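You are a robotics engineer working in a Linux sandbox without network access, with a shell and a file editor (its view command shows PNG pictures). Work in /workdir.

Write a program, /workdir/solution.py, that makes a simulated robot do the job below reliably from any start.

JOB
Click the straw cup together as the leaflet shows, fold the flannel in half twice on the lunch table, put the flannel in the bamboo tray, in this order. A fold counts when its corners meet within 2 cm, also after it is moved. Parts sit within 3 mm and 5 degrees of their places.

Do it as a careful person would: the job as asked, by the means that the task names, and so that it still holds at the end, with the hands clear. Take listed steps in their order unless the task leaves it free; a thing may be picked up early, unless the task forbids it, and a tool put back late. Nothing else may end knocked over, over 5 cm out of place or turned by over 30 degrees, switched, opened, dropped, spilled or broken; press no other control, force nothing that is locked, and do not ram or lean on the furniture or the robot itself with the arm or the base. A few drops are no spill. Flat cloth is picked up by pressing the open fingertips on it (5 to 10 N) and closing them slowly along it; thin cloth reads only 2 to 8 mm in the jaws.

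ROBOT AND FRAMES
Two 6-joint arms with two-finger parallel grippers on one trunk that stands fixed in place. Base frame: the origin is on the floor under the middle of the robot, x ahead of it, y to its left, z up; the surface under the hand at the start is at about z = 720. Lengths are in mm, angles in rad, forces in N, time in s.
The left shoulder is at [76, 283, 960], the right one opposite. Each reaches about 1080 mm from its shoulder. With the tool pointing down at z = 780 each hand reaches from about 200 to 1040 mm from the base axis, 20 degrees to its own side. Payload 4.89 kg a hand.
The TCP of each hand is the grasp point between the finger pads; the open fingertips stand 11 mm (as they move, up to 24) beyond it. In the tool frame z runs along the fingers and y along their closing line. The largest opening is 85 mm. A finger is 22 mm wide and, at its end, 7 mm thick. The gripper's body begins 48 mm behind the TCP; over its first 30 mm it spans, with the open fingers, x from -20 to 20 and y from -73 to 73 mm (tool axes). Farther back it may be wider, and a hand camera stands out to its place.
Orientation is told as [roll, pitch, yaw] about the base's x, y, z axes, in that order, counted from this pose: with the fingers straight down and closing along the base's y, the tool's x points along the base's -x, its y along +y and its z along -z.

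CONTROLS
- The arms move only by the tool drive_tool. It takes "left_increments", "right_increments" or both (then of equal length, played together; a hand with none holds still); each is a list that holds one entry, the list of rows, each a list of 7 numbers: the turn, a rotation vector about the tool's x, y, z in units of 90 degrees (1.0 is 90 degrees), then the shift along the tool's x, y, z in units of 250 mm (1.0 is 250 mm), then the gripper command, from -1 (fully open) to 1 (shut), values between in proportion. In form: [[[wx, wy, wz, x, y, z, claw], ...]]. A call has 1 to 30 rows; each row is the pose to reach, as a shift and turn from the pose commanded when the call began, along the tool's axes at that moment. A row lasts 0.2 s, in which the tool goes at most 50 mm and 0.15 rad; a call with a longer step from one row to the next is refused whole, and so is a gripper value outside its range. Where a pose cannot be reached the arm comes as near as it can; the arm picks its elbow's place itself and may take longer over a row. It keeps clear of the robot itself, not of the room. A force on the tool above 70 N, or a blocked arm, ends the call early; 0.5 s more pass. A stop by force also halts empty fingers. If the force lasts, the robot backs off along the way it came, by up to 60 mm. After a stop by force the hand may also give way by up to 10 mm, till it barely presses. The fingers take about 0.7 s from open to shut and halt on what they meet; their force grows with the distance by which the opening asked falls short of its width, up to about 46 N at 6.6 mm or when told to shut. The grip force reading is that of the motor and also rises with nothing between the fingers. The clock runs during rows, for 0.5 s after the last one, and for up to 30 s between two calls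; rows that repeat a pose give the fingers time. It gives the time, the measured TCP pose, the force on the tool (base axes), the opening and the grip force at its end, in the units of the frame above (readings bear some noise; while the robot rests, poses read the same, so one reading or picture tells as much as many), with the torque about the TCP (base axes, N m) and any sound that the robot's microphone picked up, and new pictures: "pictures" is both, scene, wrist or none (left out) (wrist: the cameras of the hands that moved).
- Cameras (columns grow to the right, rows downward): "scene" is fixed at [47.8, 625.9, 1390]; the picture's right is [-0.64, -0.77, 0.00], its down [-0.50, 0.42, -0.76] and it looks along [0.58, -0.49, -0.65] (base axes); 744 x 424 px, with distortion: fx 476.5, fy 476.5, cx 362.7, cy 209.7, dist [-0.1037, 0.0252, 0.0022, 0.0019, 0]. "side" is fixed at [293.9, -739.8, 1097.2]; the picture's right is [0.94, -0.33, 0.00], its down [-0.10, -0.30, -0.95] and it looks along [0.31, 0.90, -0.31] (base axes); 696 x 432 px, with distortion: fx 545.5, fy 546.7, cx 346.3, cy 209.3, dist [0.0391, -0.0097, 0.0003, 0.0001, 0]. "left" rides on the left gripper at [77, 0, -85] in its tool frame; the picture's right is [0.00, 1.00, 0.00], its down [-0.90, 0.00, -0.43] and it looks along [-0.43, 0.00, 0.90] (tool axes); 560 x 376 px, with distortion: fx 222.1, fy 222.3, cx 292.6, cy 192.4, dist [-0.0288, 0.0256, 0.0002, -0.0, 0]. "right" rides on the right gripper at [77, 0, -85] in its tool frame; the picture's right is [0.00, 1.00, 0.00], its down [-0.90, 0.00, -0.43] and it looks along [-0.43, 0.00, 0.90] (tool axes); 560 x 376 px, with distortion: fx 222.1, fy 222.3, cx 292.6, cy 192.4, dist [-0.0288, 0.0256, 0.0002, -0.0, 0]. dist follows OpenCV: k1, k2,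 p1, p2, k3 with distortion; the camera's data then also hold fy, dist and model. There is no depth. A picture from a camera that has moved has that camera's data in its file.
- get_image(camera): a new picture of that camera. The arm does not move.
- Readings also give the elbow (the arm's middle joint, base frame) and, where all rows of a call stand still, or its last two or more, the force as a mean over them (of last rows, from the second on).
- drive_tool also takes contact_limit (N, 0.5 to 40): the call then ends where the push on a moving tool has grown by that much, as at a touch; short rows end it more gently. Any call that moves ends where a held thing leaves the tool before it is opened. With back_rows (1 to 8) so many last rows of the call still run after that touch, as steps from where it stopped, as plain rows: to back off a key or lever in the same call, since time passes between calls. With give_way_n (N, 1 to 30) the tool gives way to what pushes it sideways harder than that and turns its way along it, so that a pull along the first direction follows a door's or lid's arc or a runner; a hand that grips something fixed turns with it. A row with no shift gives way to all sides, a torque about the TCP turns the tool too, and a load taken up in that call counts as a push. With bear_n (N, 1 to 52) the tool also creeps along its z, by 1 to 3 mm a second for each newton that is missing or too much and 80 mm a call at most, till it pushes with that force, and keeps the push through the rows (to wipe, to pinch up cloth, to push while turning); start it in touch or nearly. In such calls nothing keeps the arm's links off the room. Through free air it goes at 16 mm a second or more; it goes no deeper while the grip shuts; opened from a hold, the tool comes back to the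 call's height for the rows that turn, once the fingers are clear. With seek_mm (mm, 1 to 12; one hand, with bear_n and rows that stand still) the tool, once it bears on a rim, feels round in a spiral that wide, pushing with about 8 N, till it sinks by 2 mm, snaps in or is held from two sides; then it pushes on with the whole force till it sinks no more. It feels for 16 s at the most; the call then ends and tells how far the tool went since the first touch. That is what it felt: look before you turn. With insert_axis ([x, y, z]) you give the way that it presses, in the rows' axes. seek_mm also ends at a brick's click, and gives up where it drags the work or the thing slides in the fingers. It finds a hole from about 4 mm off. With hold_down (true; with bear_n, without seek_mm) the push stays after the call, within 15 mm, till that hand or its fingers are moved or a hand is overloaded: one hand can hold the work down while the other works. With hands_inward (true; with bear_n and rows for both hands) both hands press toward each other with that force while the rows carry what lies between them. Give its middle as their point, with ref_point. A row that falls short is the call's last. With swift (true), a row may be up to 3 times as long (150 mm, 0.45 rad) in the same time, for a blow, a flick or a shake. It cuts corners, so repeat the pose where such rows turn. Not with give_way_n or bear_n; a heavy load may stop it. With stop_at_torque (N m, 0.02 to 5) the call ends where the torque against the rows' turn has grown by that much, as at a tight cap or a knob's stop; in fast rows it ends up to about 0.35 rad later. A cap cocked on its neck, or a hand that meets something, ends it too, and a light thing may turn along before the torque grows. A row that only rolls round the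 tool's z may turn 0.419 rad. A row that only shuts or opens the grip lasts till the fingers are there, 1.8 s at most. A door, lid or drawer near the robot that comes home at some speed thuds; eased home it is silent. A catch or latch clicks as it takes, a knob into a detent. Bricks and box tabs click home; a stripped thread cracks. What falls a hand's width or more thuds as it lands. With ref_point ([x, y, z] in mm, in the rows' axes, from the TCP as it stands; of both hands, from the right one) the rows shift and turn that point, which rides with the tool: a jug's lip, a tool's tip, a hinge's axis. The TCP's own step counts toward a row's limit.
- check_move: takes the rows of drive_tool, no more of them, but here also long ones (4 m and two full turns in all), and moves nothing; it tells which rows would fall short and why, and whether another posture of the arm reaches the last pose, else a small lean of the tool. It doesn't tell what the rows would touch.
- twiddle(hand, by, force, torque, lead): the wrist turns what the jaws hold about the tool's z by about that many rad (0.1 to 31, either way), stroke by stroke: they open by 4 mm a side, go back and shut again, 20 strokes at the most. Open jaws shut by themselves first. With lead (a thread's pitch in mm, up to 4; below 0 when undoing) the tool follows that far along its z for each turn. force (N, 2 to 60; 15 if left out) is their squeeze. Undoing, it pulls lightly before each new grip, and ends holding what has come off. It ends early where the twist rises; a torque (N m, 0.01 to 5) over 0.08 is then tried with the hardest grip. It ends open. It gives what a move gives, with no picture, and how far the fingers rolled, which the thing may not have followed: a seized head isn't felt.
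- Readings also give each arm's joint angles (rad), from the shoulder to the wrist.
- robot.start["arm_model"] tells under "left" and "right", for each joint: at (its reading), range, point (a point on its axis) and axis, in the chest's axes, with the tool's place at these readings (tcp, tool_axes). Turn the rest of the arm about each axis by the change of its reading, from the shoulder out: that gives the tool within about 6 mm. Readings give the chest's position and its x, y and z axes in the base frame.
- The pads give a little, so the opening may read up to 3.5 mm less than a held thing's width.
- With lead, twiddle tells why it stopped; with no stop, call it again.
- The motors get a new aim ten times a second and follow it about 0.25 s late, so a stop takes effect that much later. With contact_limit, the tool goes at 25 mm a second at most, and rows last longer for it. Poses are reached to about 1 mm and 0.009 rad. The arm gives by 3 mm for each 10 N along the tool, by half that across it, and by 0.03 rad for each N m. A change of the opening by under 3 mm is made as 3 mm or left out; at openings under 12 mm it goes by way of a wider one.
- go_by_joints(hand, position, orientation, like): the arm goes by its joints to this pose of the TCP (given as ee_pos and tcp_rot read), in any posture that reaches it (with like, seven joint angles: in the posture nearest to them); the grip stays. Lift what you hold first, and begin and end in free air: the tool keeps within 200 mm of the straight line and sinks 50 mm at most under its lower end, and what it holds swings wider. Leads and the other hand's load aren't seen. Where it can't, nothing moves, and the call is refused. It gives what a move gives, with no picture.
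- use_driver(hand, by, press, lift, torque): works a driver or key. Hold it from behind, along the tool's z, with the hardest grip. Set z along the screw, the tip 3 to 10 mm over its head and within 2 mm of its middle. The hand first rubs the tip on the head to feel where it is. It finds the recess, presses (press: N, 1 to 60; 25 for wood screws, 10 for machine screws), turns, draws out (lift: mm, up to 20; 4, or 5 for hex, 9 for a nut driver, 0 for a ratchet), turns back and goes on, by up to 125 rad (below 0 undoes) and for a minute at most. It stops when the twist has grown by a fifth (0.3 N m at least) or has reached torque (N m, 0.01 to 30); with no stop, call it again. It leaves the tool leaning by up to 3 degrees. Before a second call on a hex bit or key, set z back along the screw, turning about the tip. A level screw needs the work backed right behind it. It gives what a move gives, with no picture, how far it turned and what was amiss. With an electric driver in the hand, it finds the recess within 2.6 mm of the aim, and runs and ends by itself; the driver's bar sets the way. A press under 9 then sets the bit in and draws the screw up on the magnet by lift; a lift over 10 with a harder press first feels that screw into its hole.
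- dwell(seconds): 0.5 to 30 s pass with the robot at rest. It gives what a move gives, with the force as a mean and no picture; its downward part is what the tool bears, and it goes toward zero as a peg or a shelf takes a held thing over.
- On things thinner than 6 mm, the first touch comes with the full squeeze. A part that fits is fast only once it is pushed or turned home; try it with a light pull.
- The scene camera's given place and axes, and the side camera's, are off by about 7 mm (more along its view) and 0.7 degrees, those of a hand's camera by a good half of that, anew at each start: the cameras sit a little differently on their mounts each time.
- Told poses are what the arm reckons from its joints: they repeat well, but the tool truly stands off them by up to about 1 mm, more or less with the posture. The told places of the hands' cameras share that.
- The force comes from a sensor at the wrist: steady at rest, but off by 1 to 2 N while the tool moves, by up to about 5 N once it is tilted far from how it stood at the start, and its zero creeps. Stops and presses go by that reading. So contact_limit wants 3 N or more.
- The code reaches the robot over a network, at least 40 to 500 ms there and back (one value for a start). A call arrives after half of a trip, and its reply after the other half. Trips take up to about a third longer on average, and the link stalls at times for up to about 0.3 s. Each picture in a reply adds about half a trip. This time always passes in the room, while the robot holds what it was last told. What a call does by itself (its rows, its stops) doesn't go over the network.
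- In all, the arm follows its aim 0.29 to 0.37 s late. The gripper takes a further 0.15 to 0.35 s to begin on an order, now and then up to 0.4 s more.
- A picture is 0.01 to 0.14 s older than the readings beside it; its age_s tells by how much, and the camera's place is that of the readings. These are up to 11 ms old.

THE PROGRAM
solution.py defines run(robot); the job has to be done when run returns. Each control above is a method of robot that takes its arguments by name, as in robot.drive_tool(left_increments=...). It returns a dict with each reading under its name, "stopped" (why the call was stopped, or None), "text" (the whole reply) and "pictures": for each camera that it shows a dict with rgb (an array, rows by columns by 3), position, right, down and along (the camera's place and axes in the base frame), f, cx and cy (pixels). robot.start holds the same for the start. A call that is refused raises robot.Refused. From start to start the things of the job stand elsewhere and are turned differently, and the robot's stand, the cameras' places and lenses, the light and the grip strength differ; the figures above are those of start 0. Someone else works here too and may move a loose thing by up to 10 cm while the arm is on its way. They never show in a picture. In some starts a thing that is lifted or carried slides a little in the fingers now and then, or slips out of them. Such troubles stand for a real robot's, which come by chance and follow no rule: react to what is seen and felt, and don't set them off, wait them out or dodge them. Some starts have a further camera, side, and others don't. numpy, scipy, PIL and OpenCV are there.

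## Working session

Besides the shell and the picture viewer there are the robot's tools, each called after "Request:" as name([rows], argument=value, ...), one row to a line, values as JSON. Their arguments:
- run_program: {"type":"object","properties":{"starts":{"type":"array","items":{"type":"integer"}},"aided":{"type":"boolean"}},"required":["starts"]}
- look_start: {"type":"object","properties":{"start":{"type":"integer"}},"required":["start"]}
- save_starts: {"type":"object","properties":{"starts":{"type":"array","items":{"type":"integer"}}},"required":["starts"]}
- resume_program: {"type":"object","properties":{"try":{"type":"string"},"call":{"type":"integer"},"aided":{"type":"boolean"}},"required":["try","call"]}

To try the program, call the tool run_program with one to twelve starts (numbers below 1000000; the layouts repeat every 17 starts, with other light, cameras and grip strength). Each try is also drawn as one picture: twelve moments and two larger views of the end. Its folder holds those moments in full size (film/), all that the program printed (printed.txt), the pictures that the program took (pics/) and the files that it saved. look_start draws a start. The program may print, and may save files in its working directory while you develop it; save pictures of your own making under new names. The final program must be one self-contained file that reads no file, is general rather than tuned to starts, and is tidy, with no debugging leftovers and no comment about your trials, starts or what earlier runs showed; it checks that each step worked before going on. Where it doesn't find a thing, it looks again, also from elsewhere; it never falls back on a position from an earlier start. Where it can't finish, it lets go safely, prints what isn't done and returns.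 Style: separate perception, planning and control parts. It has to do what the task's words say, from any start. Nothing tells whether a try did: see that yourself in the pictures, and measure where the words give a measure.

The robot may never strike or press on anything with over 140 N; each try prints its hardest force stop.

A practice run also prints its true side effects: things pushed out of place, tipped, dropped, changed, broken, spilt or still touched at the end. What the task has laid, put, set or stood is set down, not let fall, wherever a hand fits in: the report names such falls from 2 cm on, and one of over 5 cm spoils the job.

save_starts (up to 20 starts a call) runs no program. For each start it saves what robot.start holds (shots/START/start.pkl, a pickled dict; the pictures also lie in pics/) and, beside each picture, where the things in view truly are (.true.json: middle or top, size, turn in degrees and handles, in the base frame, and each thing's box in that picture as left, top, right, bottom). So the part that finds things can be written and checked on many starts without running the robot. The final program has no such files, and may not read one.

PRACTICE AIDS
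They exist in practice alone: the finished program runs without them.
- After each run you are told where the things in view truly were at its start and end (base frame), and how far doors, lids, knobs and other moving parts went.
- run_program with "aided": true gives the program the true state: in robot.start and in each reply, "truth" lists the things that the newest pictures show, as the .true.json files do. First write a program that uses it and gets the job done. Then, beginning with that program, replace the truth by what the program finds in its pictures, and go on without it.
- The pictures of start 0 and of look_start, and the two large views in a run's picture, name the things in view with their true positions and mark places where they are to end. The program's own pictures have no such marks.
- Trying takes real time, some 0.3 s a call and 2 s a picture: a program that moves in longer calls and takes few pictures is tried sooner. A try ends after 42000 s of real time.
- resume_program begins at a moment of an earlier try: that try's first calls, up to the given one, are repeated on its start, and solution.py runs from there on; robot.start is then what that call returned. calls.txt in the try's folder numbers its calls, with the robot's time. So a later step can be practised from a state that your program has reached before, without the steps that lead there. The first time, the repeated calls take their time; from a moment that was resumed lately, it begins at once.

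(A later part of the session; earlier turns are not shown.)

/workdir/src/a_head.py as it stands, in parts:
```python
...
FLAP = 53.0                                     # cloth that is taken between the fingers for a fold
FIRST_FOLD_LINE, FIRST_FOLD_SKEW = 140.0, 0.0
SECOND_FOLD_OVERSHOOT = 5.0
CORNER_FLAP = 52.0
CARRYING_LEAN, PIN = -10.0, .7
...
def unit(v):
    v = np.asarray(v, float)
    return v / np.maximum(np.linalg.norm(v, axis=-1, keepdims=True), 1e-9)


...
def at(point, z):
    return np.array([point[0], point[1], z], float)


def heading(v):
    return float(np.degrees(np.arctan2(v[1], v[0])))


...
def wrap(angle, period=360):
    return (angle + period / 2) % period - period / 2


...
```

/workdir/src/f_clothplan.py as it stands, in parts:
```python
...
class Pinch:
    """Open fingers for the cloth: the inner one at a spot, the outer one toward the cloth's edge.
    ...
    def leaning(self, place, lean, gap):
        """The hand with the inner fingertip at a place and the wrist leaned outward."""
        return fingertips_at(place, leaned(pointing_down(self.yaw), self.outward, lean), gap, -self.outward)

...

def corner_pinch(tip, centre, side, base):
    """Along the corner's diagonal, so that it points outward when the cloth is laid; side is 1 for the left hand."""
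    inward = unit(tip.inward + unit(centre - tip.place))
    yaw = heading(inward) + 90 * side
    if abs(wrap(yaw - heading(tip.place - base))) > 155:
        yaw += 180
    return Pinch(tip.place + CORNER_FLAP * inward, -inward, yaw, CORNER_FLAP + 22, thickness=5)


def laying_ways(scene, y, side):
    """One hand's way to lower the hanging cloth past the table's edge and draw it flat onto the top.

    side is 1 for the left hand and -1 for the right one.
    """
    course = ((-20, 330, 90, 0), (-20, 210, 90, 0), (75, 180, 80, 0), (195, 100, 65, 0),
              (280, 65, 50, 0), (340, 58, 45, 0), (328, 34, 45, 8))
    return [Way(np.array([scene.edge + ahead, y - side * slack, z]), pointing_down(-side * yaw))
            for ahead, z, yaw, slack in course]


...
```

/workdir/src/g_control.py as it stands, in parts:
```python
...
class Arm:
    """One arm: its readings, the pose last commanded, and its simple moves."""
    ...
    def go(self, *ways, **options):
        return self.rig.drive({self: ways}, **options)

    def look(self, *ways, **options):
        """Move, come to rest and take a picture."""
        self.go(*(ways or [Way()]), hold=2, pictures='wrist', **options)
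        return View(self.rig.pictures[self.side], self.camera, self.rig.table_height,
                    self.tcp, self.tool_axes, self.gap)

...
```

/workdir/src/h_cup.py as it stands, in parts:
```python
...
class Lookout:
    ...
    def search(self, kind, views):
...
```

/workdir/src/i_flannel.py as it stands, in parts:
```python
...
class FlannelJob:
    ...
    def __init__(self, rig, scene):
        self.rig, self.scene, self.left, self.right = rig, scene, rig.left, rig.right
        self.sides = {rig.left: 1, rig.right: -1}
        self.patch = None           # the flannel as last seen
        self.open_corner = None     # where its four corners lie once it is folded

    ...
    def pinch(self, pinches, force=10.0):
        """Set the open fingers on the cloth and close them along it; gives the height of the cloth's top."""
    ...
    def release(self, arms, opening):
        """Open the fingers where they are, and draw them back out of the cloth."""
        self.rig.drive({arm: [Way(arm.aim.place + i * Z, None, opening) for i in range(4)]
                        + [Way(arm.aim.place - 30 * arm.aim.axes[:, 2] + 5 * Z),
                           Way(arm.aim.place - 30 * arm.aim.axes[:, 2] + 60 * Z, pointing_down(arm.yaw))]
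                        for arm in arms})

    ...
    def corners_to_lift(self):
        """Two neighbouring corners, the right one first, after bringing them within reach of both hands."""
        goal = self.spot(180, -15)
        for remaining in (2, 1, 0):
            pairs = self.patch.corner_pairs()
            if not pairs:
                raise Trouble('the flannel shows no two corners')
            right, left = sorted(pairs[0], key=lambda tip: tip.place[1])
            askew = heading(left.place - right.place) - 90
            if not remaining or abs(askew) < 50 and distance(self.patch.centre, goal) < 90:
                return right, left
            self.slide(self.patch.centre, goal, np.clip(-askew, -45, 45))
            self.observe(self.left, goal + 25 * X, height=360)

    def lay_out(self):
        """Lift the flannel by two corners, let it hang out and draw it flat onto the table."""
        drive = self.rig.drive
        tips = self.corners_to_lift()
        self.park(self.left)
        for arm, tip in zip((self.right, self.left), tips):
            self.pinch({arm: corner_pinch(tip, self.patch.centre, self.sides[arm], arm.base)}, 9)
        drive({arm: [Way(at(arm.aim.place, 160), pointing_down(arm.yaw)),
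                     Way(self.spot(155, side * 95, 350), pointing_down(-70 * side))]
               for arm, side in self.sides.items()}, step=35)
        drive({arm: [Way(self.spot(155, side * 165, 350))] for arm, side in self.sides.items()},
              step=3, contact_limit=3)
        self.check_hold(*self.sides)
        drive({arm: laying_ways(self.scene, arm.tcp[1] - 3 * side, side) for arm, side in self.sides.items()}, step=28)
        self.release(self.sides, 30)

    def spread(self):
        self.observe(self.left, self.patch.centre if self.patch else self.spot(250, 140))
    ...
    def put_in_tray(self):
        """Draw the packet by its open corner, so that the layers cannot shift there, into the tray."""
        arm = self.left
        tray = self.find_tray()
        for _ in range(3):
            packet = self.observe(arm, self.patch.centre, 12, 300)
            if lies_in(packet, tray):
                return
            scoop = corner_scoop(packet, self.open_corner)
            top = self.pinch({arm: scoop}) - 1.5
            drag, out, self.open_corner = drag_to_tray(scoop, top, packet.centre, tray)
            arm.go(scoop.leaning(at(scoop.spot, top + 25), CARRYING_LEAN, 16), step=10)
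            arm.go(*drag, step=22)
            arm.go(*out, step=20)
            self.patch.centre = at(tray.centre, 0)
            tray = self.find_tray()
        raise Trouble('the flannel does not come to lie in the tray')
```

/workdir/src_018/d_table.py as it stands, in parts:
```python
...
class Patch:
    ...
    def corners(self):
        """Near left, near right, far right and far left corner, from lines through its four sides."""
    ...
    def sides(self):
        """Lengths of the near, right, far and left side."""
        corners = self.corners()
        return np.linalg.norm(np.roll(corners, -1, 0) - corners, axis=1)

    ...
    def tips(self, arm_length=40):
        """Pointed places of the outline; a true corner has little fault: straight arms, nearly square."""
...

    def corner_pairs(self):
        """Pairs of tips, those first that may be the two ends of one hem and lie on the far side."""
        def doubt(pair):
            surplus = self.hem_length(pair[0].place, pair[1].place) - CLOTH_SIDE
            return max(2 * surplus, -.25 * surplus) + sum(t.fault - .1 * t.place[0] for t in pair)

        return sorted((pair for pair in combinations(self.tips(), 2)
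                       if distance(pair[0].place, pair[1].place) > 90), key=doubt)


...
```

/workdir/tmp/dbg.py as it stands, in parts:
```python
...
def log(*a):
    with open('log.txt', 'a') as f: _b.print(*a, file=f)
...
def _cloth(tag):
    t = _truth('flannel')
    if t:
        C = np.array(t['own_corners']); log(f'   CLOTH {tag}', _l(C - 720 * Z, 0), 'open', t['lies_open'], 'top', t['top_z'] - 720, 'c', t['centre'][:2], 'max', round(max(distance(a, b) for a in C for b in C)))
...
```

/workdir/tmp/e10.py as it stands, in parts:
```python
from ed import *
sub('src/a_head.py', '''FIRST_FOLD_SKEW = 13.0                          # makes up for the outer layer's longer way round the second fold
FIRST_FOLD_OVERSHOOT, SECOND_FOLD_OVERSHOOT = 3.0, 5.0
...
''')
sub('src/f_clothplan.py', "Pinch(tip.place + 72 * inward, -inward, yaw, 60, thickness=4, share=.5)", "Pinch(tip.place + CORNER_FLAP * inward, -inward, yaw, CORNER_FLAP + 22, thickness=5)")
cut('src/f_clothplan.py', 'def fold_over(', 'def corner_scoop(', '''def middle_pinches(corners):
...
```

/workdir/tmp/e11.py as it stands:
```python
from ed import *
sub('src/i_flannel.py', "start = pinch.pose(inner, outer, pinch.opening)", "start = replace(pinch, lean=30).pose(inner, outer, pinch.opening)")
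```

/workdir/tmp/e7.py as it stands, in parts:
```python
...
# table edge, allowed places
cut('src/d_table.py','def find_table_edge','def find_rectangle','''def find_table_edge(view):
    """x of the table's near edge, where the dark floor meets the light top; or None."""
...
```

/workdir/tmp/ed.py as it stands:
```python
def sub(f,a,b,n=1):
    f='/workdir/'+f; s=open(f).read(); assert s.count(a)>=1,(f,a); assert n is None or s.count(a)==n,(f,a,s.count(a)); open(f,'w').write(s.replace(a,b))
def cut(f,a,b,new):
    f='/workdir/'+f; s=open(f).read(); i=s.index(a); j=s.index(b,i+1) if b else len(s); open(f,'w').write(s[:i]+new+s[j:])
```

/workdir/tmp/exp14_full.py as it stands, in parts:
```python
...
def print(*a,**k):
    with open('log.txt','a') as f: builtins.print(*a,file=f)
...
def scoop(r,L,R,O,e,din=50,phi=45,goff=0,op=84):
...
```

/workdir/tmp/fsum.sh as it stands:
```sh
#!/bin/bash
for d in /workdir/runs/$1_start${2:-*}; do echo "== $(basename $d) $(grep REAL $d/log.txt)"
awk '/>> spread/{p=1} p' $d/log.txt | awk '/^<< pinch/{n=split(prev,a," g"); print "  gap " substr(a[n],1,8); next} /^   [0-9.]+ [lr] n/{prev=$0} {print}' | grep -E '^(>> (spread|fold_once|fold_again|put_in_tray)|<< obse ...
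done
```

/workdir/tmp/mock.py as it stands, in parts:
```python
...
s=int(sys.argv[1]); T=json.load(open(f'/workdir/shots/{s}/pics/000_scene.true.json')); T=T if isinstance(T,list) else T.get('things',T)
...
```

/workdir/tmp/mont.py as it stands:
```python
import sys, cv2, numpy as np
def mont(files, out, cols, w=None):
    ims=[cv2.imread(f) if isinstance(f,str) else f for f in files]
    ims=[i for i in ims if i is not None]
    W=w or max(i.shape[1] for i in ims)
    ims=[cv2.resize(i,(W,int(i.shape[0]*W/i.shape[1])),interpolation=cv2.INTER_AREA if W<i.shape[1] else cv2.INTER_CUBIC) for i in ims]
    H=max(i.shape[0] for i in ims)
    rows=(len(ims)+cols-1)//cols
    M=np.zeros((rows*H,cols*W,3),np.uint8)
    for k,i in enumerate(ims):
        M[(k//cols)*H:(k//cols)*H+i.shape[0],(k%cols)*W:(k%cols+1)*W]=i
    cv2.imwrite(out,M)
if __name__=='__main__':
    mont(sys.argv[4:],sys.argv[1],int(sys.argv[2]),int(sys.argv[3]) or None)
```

```bash
cd /workdir && for d in runs/013_start*; do echo "$(grep -h -E '^(FOLD1|FOLD2|TRAY|TABLE)' $d/log.txt $d/printed.txt | cut -c1-120 | sed -e 's/\.0//g' -e 's/, /,/g')"; done | head -48; grep -n -A22 "^def fold1" tmp/exp14_full.py | tail -26 | cut -c1-230
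```

```text
FOLD1 30 36 [(0,13),(14,14)] 742 0.52 808
FOLD2 th 60 h 10 goff 45 d [1,8,13,0] g [-8,2,0,0] max 14 758 0.28 960
TABLE din 42 phi 30 goff 35 diag False d [9,17,21,0] g [-13,-2,-7,0] max 22 767 0.27 1096
TRAY  din 42 phi 30 goff 35 diag False d [153,8,6,0] g [-57,-12,-12,0] max 163 773 0.29 1190
FOLD1 55 36 [(13,10),(13,9)] 745 0.51 727
FOLD2 th 60 h 10 goff 45 d [-249,-38,10,0] g [33,11,13,0] max 260 755 0.39 843
TABLE din 34 phi 50 goff 35 diag False d [-202,9,10,0] g [44,0,14,0] max 216 757 0.36 928
TRAY  din 42 phi 50 goff 35 diag False d [-91,83,38,0] g [62,3,17,0] max 185 771 0.31 1071
FOLD1 30 36 [(10,8),(9,7)] 751 0.49 663
FOLD2 th 60 h 10 goff 45 d [-8,9,8,0] g [-3,2,9,0] max 20 769 0.27 802
TABLE din 65 phi 30 goff 0 diag True d [-4,11,9,0] g [7,9,10,0] max 15 768 0.26 912
TRAY  din 65 phi 30 goff 0 diag True d [3,17,14,0] g [12,14,10,0] max 22 768 0.27 1059
FOLD1 55 36 [(11,9),(11,10)] 745 0.51 719
FOLD2 th 60 h 10 goff 45 d [-6,9,9,0] g [-2,2,10,0] max 19 763 0.27 850
TABLE din 65 phi 30 goff 0 diag True d [-4,12,8,0] g [5,8,9,0] max 16 762 0.26 957
TRAY  din 55 phi 30 goff 35 diag False d [12,27,26,0] g [24,22,20,0] max 35 762 0.27 1119
FOLD1 55 36 [(13,7),(10,9)] 751 0.49 683
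FOLD2 th 60 h 10 goff 45 d [-6,9,7,0] g [-1,3,13,0] max 19 769 0.26 826
TABLE din 42 phi 30 goff 35 diag False d [-1,13,10,0] g [3,6,9,0] max 14 757 0.27 948
TRAY  din 55 phi 45 goff 35 diag False d [13,22,10,0] g [-0,6,7,0] max 22 766 0.25 1110
FOLD1 30 36 [(14,10),(11,12)] 751 0.49 669
FOLD2 th 60 h 10 goff 45 d [-1,11,9,0] g [1,6,14,0] max 17 761 0.27 811
TABLE din 42 phi 50 goff 35 diag False d [10,23,20,0] g [1,4,10,0] max 23 751 0.27 918
TRAY  din 42 phi 50 goff 35 diag False d [183,180,7,0] g [-51,-38,14,0] max 190 764 0.39 1012
FOLD1 55 36 [(-1,14),(12,12)] 741 0.52 718
FOLD2 th 60 h 10 goff 45 d [-293,-278,14,0] g [-5,7,-1,0] max 307 742 0.53 775
TABLE din 42 phi 50 goff 35 diag False d [-296,-280,14,0] g [-22,-8,-1,0] max 310 742 0.52 843
TRAY  din 34 phi 50 goff 35 diag False d [-241,-221,13,0] g [83,89,-5,0] max 269 761 0.47 903
FOLD1 30 36 [(17,9),(11,7)] 750 0.49 641
FOLD2 th 60 h 10 goff 45 d [-4,10,9,0] g [3,8,17,0] max 19 764 0.27 766
TABLE din 55 phi 30 goff 35 diag False d [-2,14,12,0] g [8,11,14,0] max 18 754 0.26 878
TRAY  din 55 phi 30 goff 35 diag False d [3,22,20,0] g [9,9,11,0] max 23 765 0.27 1011
FOLD1 55 36 [(12,6),(10,9)] 745 0.51 778
FOLD2 th 60 h 10 goff 45 d [-5,11,7,0] g [-3,2,12,0] max 19 768 0.27 927
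TABLE din 55 phi 30 goff 35 diag False d [6,23,21,0] g [6,13,17,0] max 27 757 0.28 1036
TRAY  din 65 phi 30 goff 0 diag True d [18,31,28,0] g [12,15,12,0] max 35 763 0.27 1172

FOLD1 55 36 [(11,11),(12,10)] 745 0.51 727
FOLD2 th 60 h 10 goff 45 d [-4,11,11,0] g [-2,3,10,0] max 19 763 0.27 860
TABLE din 55 phi 45 goff 35 diag False d [3,18,18,0] g [4,8,10,0] max 21 754 0.28 962
TRAY  din 42 phi 30 goff 35 diag False d [15,29,27,0] g [-1,4,3,0] max 29 758 0.27 1088
FOLD1 30 36 [(14,7),(10,9)] 751 0.49 716
FOLD2 th 60 h 10 goff 45 d [-5,10,8,0] g [-2,3,14,0] max 21 767 0.27 851
TABLE din 34 phi 50 goff 35 diag False d [0,16,12,0] g [-4,1,9,0] max 18 763 0.27 968
TRAY  din 34 phi 50 goff 35 diag False d [159,145,-10,0] g [23,12,10,0] max 169 757 0.38 1055
458-    A.path([(fpose([*Q,830],Rp,s,op),Rp,op),(fpose([*Q,745],Rp,s,op),)],tag='above',pictures='wrist')
459-    A.go(fpose([*Q,714],Rp,s,op),step=4,contact_limit=3.5,tag='touch')
--
534:def fold1H(r,L,R,O,edge,al,th,inset=36,op=76):
535-    C=corners(r); near,far=order(C)
536-    e=unit(C[near[0]]-C[near[1]]); g=np.array([e[1],-e[0]])
537-    J=[(A,C[a]+unit(C[b]-C[a])*144-sg*e*inset,yawR(yaw_for(g,-90*sg))) for A,a,b,sg in zip((L,R),near,far,(1,-1))]
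538-    r,zt=grab(J,op,727,force=10,rows=6,lag=1,pics='none')
539-    print('TRY1',((corners(r)-C)@g).round(),[r[h+'_finger_gap'] for h in('left','right')],np.round(zt,1))
540-    arms=[L,R]; end=O+[-195,-45]; d=np.array([1.,0]); mid=np.mean([A.p[:2] for A in arms],0); turn=-ang(g)
541-    off={A:rot2(A.p[:2]-mid,turn) for A in arms}; Rs={A:Rot.from_euler('z',turn,degrees=True).as_matrix()@A.R for A in arms}
542-    if edge: W=[(-205,880,al),(-205,800,al),(-165,790,al),(-110,785,min(al,60)),(-25,753,th),(0,750,th)]
543-    else: W=[(-150,880,al),(-148,835,al),(-115,808,al),(-70,785,min(al,60)),(-20,753,th),(0,750,th)]
544-    def way(A,s,z,k):
545-        Rk=tilt(Rs[A],d,k); return (np.r_[end+off[A]+d*s,z]-Rk[:,2]*24,Rk)
546-    r=move([(A,[(np.r_[A.p[:2],890],),way(A,*W[0])]) for A in arms],step=25,tag='hang',hold=3,pictures='scene'); tp(r,'flannel')
547-    r=move([(A,[way(A,*w) for w in W[1:3]]) for A in arms],step=15,tag='land'); tp(r,'flannel')
548-    r=move([(A,[way(A,*w) for w in W[3:]]) for A in arms],step=20,tag='fold1'); tp(r,'flannel')
549-    move([(A,[(None,None,36),(A.p+[0,0,1],),(A.p+[0,0,2],),(A.p+[0,0,3],),(A.p-A.R[:,2]*30+[0,0,5],),(A.p-A.R[:,2]*30+[0,0,60],Rs[A])]) for A in arms],tag='release')
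550-    r=move([(A,[([*(O+p),930],yawR(0,15),85)]) for A,p in((L,[-200,-30]),(R,[-200,-400]))],pictures='both'); tp(r,'flannel')
551-    C=corners(r); e=np.array([0,1.]); print('FOLD1',edge,al,th,[(round(float((C[a]-C[b])@-d)),round(float((C[a]-C[b])@e))) for a,b in zip(near,far)],truth(r,'flannel')['top_z'],truth(r,'flannel')['lies_open'],round(time.time()
552-    return r
553-def corner_scoop(r,L,e,back,din=65,phi=30,op=84,H=35):
554-    g=np.array([-e[1],e[0]]); C=corners(r); m=np.array(truth(r,'flannel')['centre'][:2])
555-    n=unit(e+g); Q=C.mean(0)-n*din
556-    y=yaw_for(n,0); R0_=yawR(y); s=np.sign(R0_[:2,1]@n)
```

```bash
cd /workdir && python3 - <<'E'
import glob,re,numpy as np
for d in sorted(glob.glob('runs/020_start*')):
    L=open(d+'/log.txt').read().split('\n')
    i=[k for k,l in enumerate(L) if l.startswith('>> fold_once')][0]
    o=[l for l in L[:i] if l.startswith('<< observe')][-1]; t=[l for l in L[:i] if 'CLOTH seen' in l][-1]
    O=np.array(eval(re.search(r'corners (\[\[.*?\]\])',o)[1])); T=np.array(eval(re.search(r'\[\[.*?\]\]',t)[0]))
    e=[l for l in L if 'EDGE' in l][0].split()
    print(d[-7:],(O-T[:,:2]).astype(int).tolist(),(T[:,:2]-[float(e[1]),0]).astype(int).tolist(),T[:,2].astype(int).tolist())
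E
awk '/>> fold_once/{p=1} p' runs/020_start26/log.txt | head -22 | cut -c1-130
```

```text
start26 [[-8, -2], [-6, -2], [4, -7], [2, 9]] [[81, 60], [82, -235], [369, -237], [371, 45]] [3, 4, 3, 6]
start34 [[-4, -1], [-5, -4], [4, -7], [2, 7]] [[88, 212], [92, -79], [379, -80], [377, 204]] [3, 4, 3, 8]
start36 [[-7, -2], [-6, -3], [4, -3], [-5, 7]] [[67, 132], [101, -160], [386, -134], [362, 149]] [3, 4, 3, 5]
start37 [[-4, -1], [-4, -2], [1, 0], [1, 5]] [[70, 162], [80, -131], [371, -130], [362, 160]] [3, 4, 3, 9]
start38 [[-8, -3], [-5, -4], [10, -4], [-5, 11]] [[85, 103], [93, -190], [376, -188], [375, 93]] [3, 4, 3, 7]
start39 [[-3, 0], [-5, -3], [5, -4], [4, 8]] [[82, 229], [81, -65], [367, -70], [372, 213]] [3, 4, 3, 5]
start40 [[-5, -4], [-5, -4], [7, -6], [3, 2]] [[84, 208], [91, -86], [376, -82], [375, 205]] [3, 4, 3, 8]
start41 [[-8, -2], [-5, -4], [-3, -7], [4, 3]] [[88, 41], [85, -256], [374, -253], [379, 26]] [3, 6, 3, 8]
start42 [[-6, -1], [-7, -1], [0, -1], [2, 7]] [[55, 238], [84, -54], [373, -35], [346, 249]] [3, 4, 3, 16]
start44 [[-5, -2], [-2, -1], [4, -5], [1, 7]] [[75, 155], [86, -139], [374, -131], [368, 152]] [3, 4, 3, 3]
start46 [[-5, -2], [-5, -2], [1, -7], [1, -1]] [[78, 255], [78, -39], [366, -42], [368, 248]] [3, 4, 3, 3]
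start49 [[-1, -2], [-3, -4], [5, -2], [0, 10]] [[67, 200], [81, -92], [371, -89], [359, 196]] [3, 4, 4, 8]
>> fold_once
>> pinch .
   162.3 l n15 [610.6, 18.1, 44.1] > [609.8, 18.3, 43.8] y-90 l0 F[0.4, 0.0, -0.1] g76.0/0.1  
   162.3 r n15 [612.3, -202.0, 44.1] > [612.4, -204.1, 44.4] y90 l0 F[-0.3, 0.2, 0.7] g76.3/0.1  
>> feel_heights left .
   163.5 l n2 [610.6, 18.1, 30.1] > [610.1, 18.1, 29.7] y-90 l0 F[0.2, -0.2, 0.1] g76.0/0.0  
   165.3 l n12 [610.6, 18.1, -4.9] > [610.8, 18.0, 18.8] y-90 l0 F[0.2, 0.2, 2.0] g76.3/0.7 3.5 stopped in row 7 (left hand): the 
<< feel_heights  [4.7, 4.7]
>> feel_heights right .
   166.4 r n2 [612.3, -202.0, 30.1] > [612.2, -201.3, 29.9] y90 l0 F[-0.5, 0.3, 0.5] g76.3/0.1  
   168.2 r n12 [612.3, -202.0, -4.9] > [612.4, -201.5, 19.1] y91 l0 F[-1.0, -0.2, 2.9] g76.3/0.8 3.5 stopped in row 6 (right hand)
<< feel_heights  [5.0, 5.0]
   172.8 l n13 [610.6, 18.1, 26.0] > [610.5, 17.7, 28.3] y-90 l0 F[-0.2, -0.4, 5.0] g6.5/27.5  
   172.8 r n13 [612.3, -202.0, 26.3] > [612.8, -202.2, 29.2] y90 l0 F[0.1, 0.9, 9.4] g8.3/38.3  
   173.9 l n2 [610.6, 18.1, 41.0] > [610.2, 17.6, 40.6] y-90 l0 F[0.1, 0.2, -0.8] g6.0/27.0  
   173.9 r n2 [612.3, -202.0, 41.3] > [611.8, -202.8, 40.2] y90 l0 F[-0.1, 0.4, -0.7] g5.6/26.6  
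<< pinch  4.98
   179.3 l n24 [630.6, 16.2, 49.4] > [630.6, 16.3, 49.3] y-90 l35 F[-1.9, 0.2, -1.0] g5.6/25.6  
   179.3 r n24 [630.6, -203.9, 49.4] > [630.2, -204.6, 48.1] y90 l35 F[-1.7, 0.4, 0.6] g5.6/26.5  
   182.6 l n10 [647.8, 16.2, 134.0] > [647.1, 16.1, 133.4] y-90 l0 F[0.4, 0.5, -0.6] g35.5/0.1  
   182.6 r n10 [647.8, -203.9, 134.0] > [647.3, -204.7, 133.6] y90 l0 F[-0.5, 0.3, -0.3] g36.4/0.1  
>> observe right [562.0, -93.9, 0.0] 7 330
```

```bash
cd /workdir && ls runs/020_start41/pics/*.png | sed 's/.*\///' | tr '\n' ' '; tmp/fsum.sh 020 41 | head -24; grep "<< corners_to" runs/020_start41/log.txt
```

```text
000_left.png 000_right.png 000_scene.png 000_side.png 002_right.png 004_right.png 005_right.png 010_right.png 012_right.png 013_right.png 015_right.png 017_right.png 018_right.png 022_right.png 031_right.png 032_right.png 033_right.png 036_left.png 043_left.png 045_left.png 071_right.png 074_left.png 099_right.png 101_left.png 126_right.png 127_right.png 129_left.png 153_right.png 165_right.png 178_left.png 179_left.png 180_left.png 192_left.png 193_left.png == 020_start41 REAL 3224
>> spread
obs 0.329 c [640,53] hd 6.2 sides [99,271,40,267] rag 87 [[513,60],[525,-38],[784,40],[779,80]])
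   TRUE [[523,43,9],[632,-13,3],[795,11,4],[627,156,8]] open 0.34 top 56.0 max 274
obs 0.355 c [581,-110] hd -43.6 sides [242,308,52,182] rag 33 [[629,-4],[401,-88],[678,-223],[694,-174]])
   TRUE [[487,-37,3],[517,-147,3],[680,-232,6],[629,-5,4]] open 0.36 top 52.0 max 274
feel  (8.90,-0.21)
  gap 4.4/46.8
feel  (3.70,-0.41)
  gap 5.5/32.4
obs 0.854 c [624,-84] hd -1.9 sides [251,294,245,294] rag 12 [[478,47],[475,-204],[769,-209],[771,36]])
   TRUE [[483,48,3],[487,-166,3],[778,-187,4],[766,31,9]] open 0.85 top 21.0 max 377
>> spread
obs 0.864 c [619,-83] hd -1.8 sides [252,297,245,294] rag 14 [[473,49],[470,-204],[767,-209],[767,37]])
   TRUE [[483,48,3],[487,-166,3],[778,-187,4],[766,31,9]] open 0.85 top 21.0 max 377
feel  (7.90,-0.21)
  gap 4.0/46.7
feel  (3.80,-0.31)
  gap 6.1/26.7
obs 0.965 c [618,-92] hd -3.4 sides [309,297,245,305] rag 15 [[477,55],[470,-254],[763,-207],[782,37]])
   TRUE [[486,58,3],[478,-240,3],[761,-188,3],[777,35,9]] open 0.94 top 29.0 max 406
>> spread
obs 0.977 c [614,-92] hd -3.4 sides [311,299,247,307] rag 15 [[472,57],[465,-254],[760,-209],[778,37]])
   TRUE [[486,58,3],[478,-240,3],[761,-188,3],[777,35,9]] open 0.94 top 29.0 max 406
<< corners_to_lift  (Tip([671.0, -235.0] 105 f24), Tip([624.0, -8.0] -112 f8))
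<< corners_to_lift  (Tip([769.0, -221.0] 130 f23), Tip([763.0, 29.0] -137 f22))
<< corners_to_lift  (Tip([758.0, -222.0] 132 f14), Tip([774.0, 33.0] -142 f13))
<< corners_to_lift  (Tip([753.0, -225.0] 132 f11), Tip([764.0, 25.0] -139 f16))
```

```bash
cd /workdir && p=runs/020_start41/pics; python3 tmp/mont.py /tmp/m.png 2 760 $p/036_left.png $p/045_left.png $p/071_right.png $p/099_right.png
```

```text
(no output)
```

View /tmp/m.png

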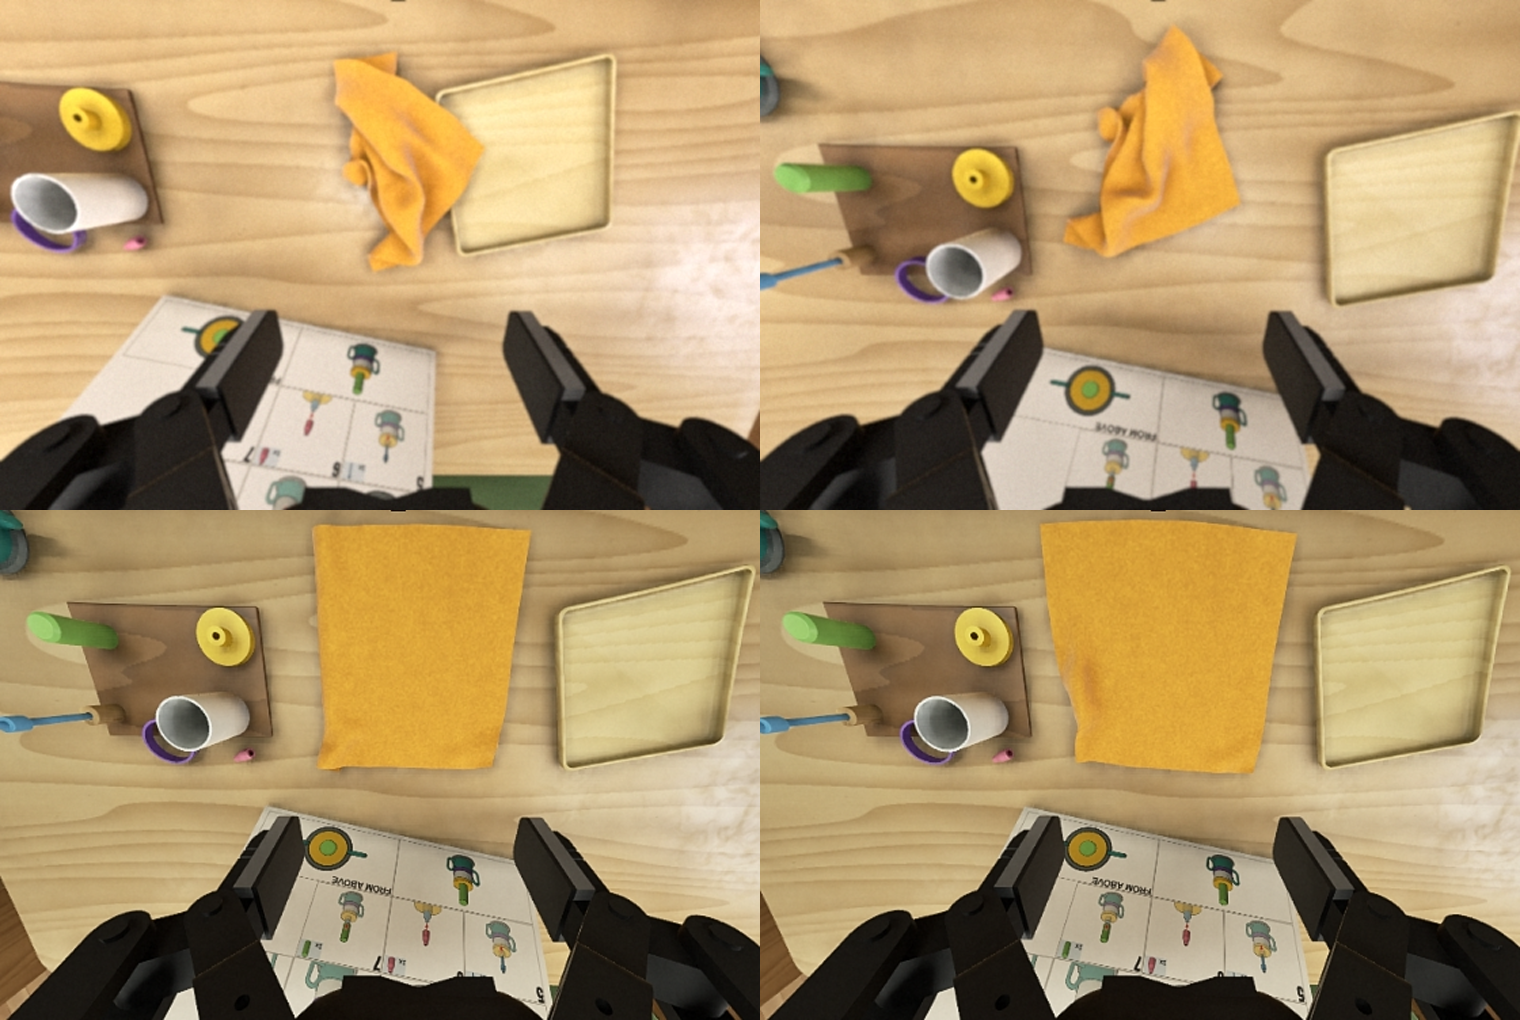

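```bash
cd /workdir && cat > tmp/e12.py <<'E'
from ed import *
cut('src/f_clothplan.py', 'def corner_pinch(', 'def laying_ways(', '''def corner_pinch(tips, centre, side, base):
    """Along the diagonal of the right (side -1) or left (1) one of two corners.

    Of the two ways to hold the hand, it takes the one that leaves the corner untwisted when the cloth is laid.
    """
    tip = tips[side > 0]
    inward = unit(tip.inward + unit(centre - tip.place))
    hem_is_far = np.cross(tips[1].place - tips[0].place, centre - tips[0].place)[2] > 0
    yaw = heading(inward) + 90 * side * (1 if hem_is_far else -1)
    if abs(wrap(yaw - heading(tip.place - base))) > 155:
        yaw += 180
    return Pinch(tip.place + CORNER_FLAP * inward, -inward, yaw, CORNER_FLAP + 22, thickness=5)


''')
sub('src/i_flannel.py', '''        for arm, tip in zip((self.right, self.left), tips):
            self.pinch({arm: corner_pinch(tip, self.patch.centre, self.sides[arm], arm.base)}, 9)
''', '''        for arm in (self.right, self.left):
            self.pinch({arm: corner_pinch(tips, self.patch.centre, self.sides[arm], arm.base)}, 9)
''')
sub('src/d_table.py', '''    def corner_pairs(self):
        """Pairs of tips, those first that may be the two ends of one hem and lie on the far side."""
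''', '''    def corner_pairs(self, side):
        """Pairs of tips, those first that may be the two ends of one hem and lie toward a side."""
''')
sub('src/d_table.py', "t.fault - .1 * t.place[0]", "t.fault - .1 * t.place @ side")
sub('src/i_flannel.py', "self.patch.corner_pairs()", "self.patch.corner_pairs(-X if self.laid else X)")
sub('src/i_flannel.py', '''        self.release(self.sides, 30)
''', '''        self.release(self.sides, 30)
        self.laid = True
''')
sub('src/i_flannel.py', '''        self.open_corner = None ''', '''        self.laid = False           # once it has been, its near hem is the one that hung free
        self.open_corner = None ''')
sub('src/a_head.py', "FIRST_FOLD_LINE, FIRST_FOLD_SKEW = 140.0, 0.0", "FIRST_FOLD_LINE, FIRST_FOLD_SKEW = 149.0, 0.0")
sub('src/i_flannel.py', '''            arm.go(scoop.leaning(at(scoop.spot, top + 25), CARRYING_LEAN, 16), step=10)
''', '''            arm.look(scoop.leaning(at(scoop.spot, top + 25), CARRYING_LEAN, 16), step=10)
''')
E
cd tmp && python3 e12.py && cd .. && cat > tmp/var.py <<'E'
_ORDER = [0,1,3,4,5,6,7,8,9,10,12,15]
_CAP = 390
def _variant(k):
    i = _ORDER.index(k) if k in _ORDER else 0
    V = dict(zip(('FIRST_FOLD_LINE', 'FIRST_FOLD_SKEW'), [(147, 0), (151, 0), (149, 2.5)][i % 3]))
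    globals().update(V); log('VAR', k, V)
_look = Arm.look
def _look2(s, *a, **k):
    v = _look(s, *a, **k)
    if s.side == 'left' and s.gap < 20: _cloth('lifted')
    return v
Arm.look = _look2
E
python3 tmp/build.py dbg && python3 tmp/mock.py 3 2>&1 | tail -2; python3 tmp/build.py dbg nocup var
```

```text
1996 lines
3 time 436 calls 180 pics 54 {'holder': [545.0, -478.0, 7.0], 'mouthpiece': [545.0, -478.0, 120.0], 'cover': [545.0, -478.0, 90.0]}
2026 lines
```

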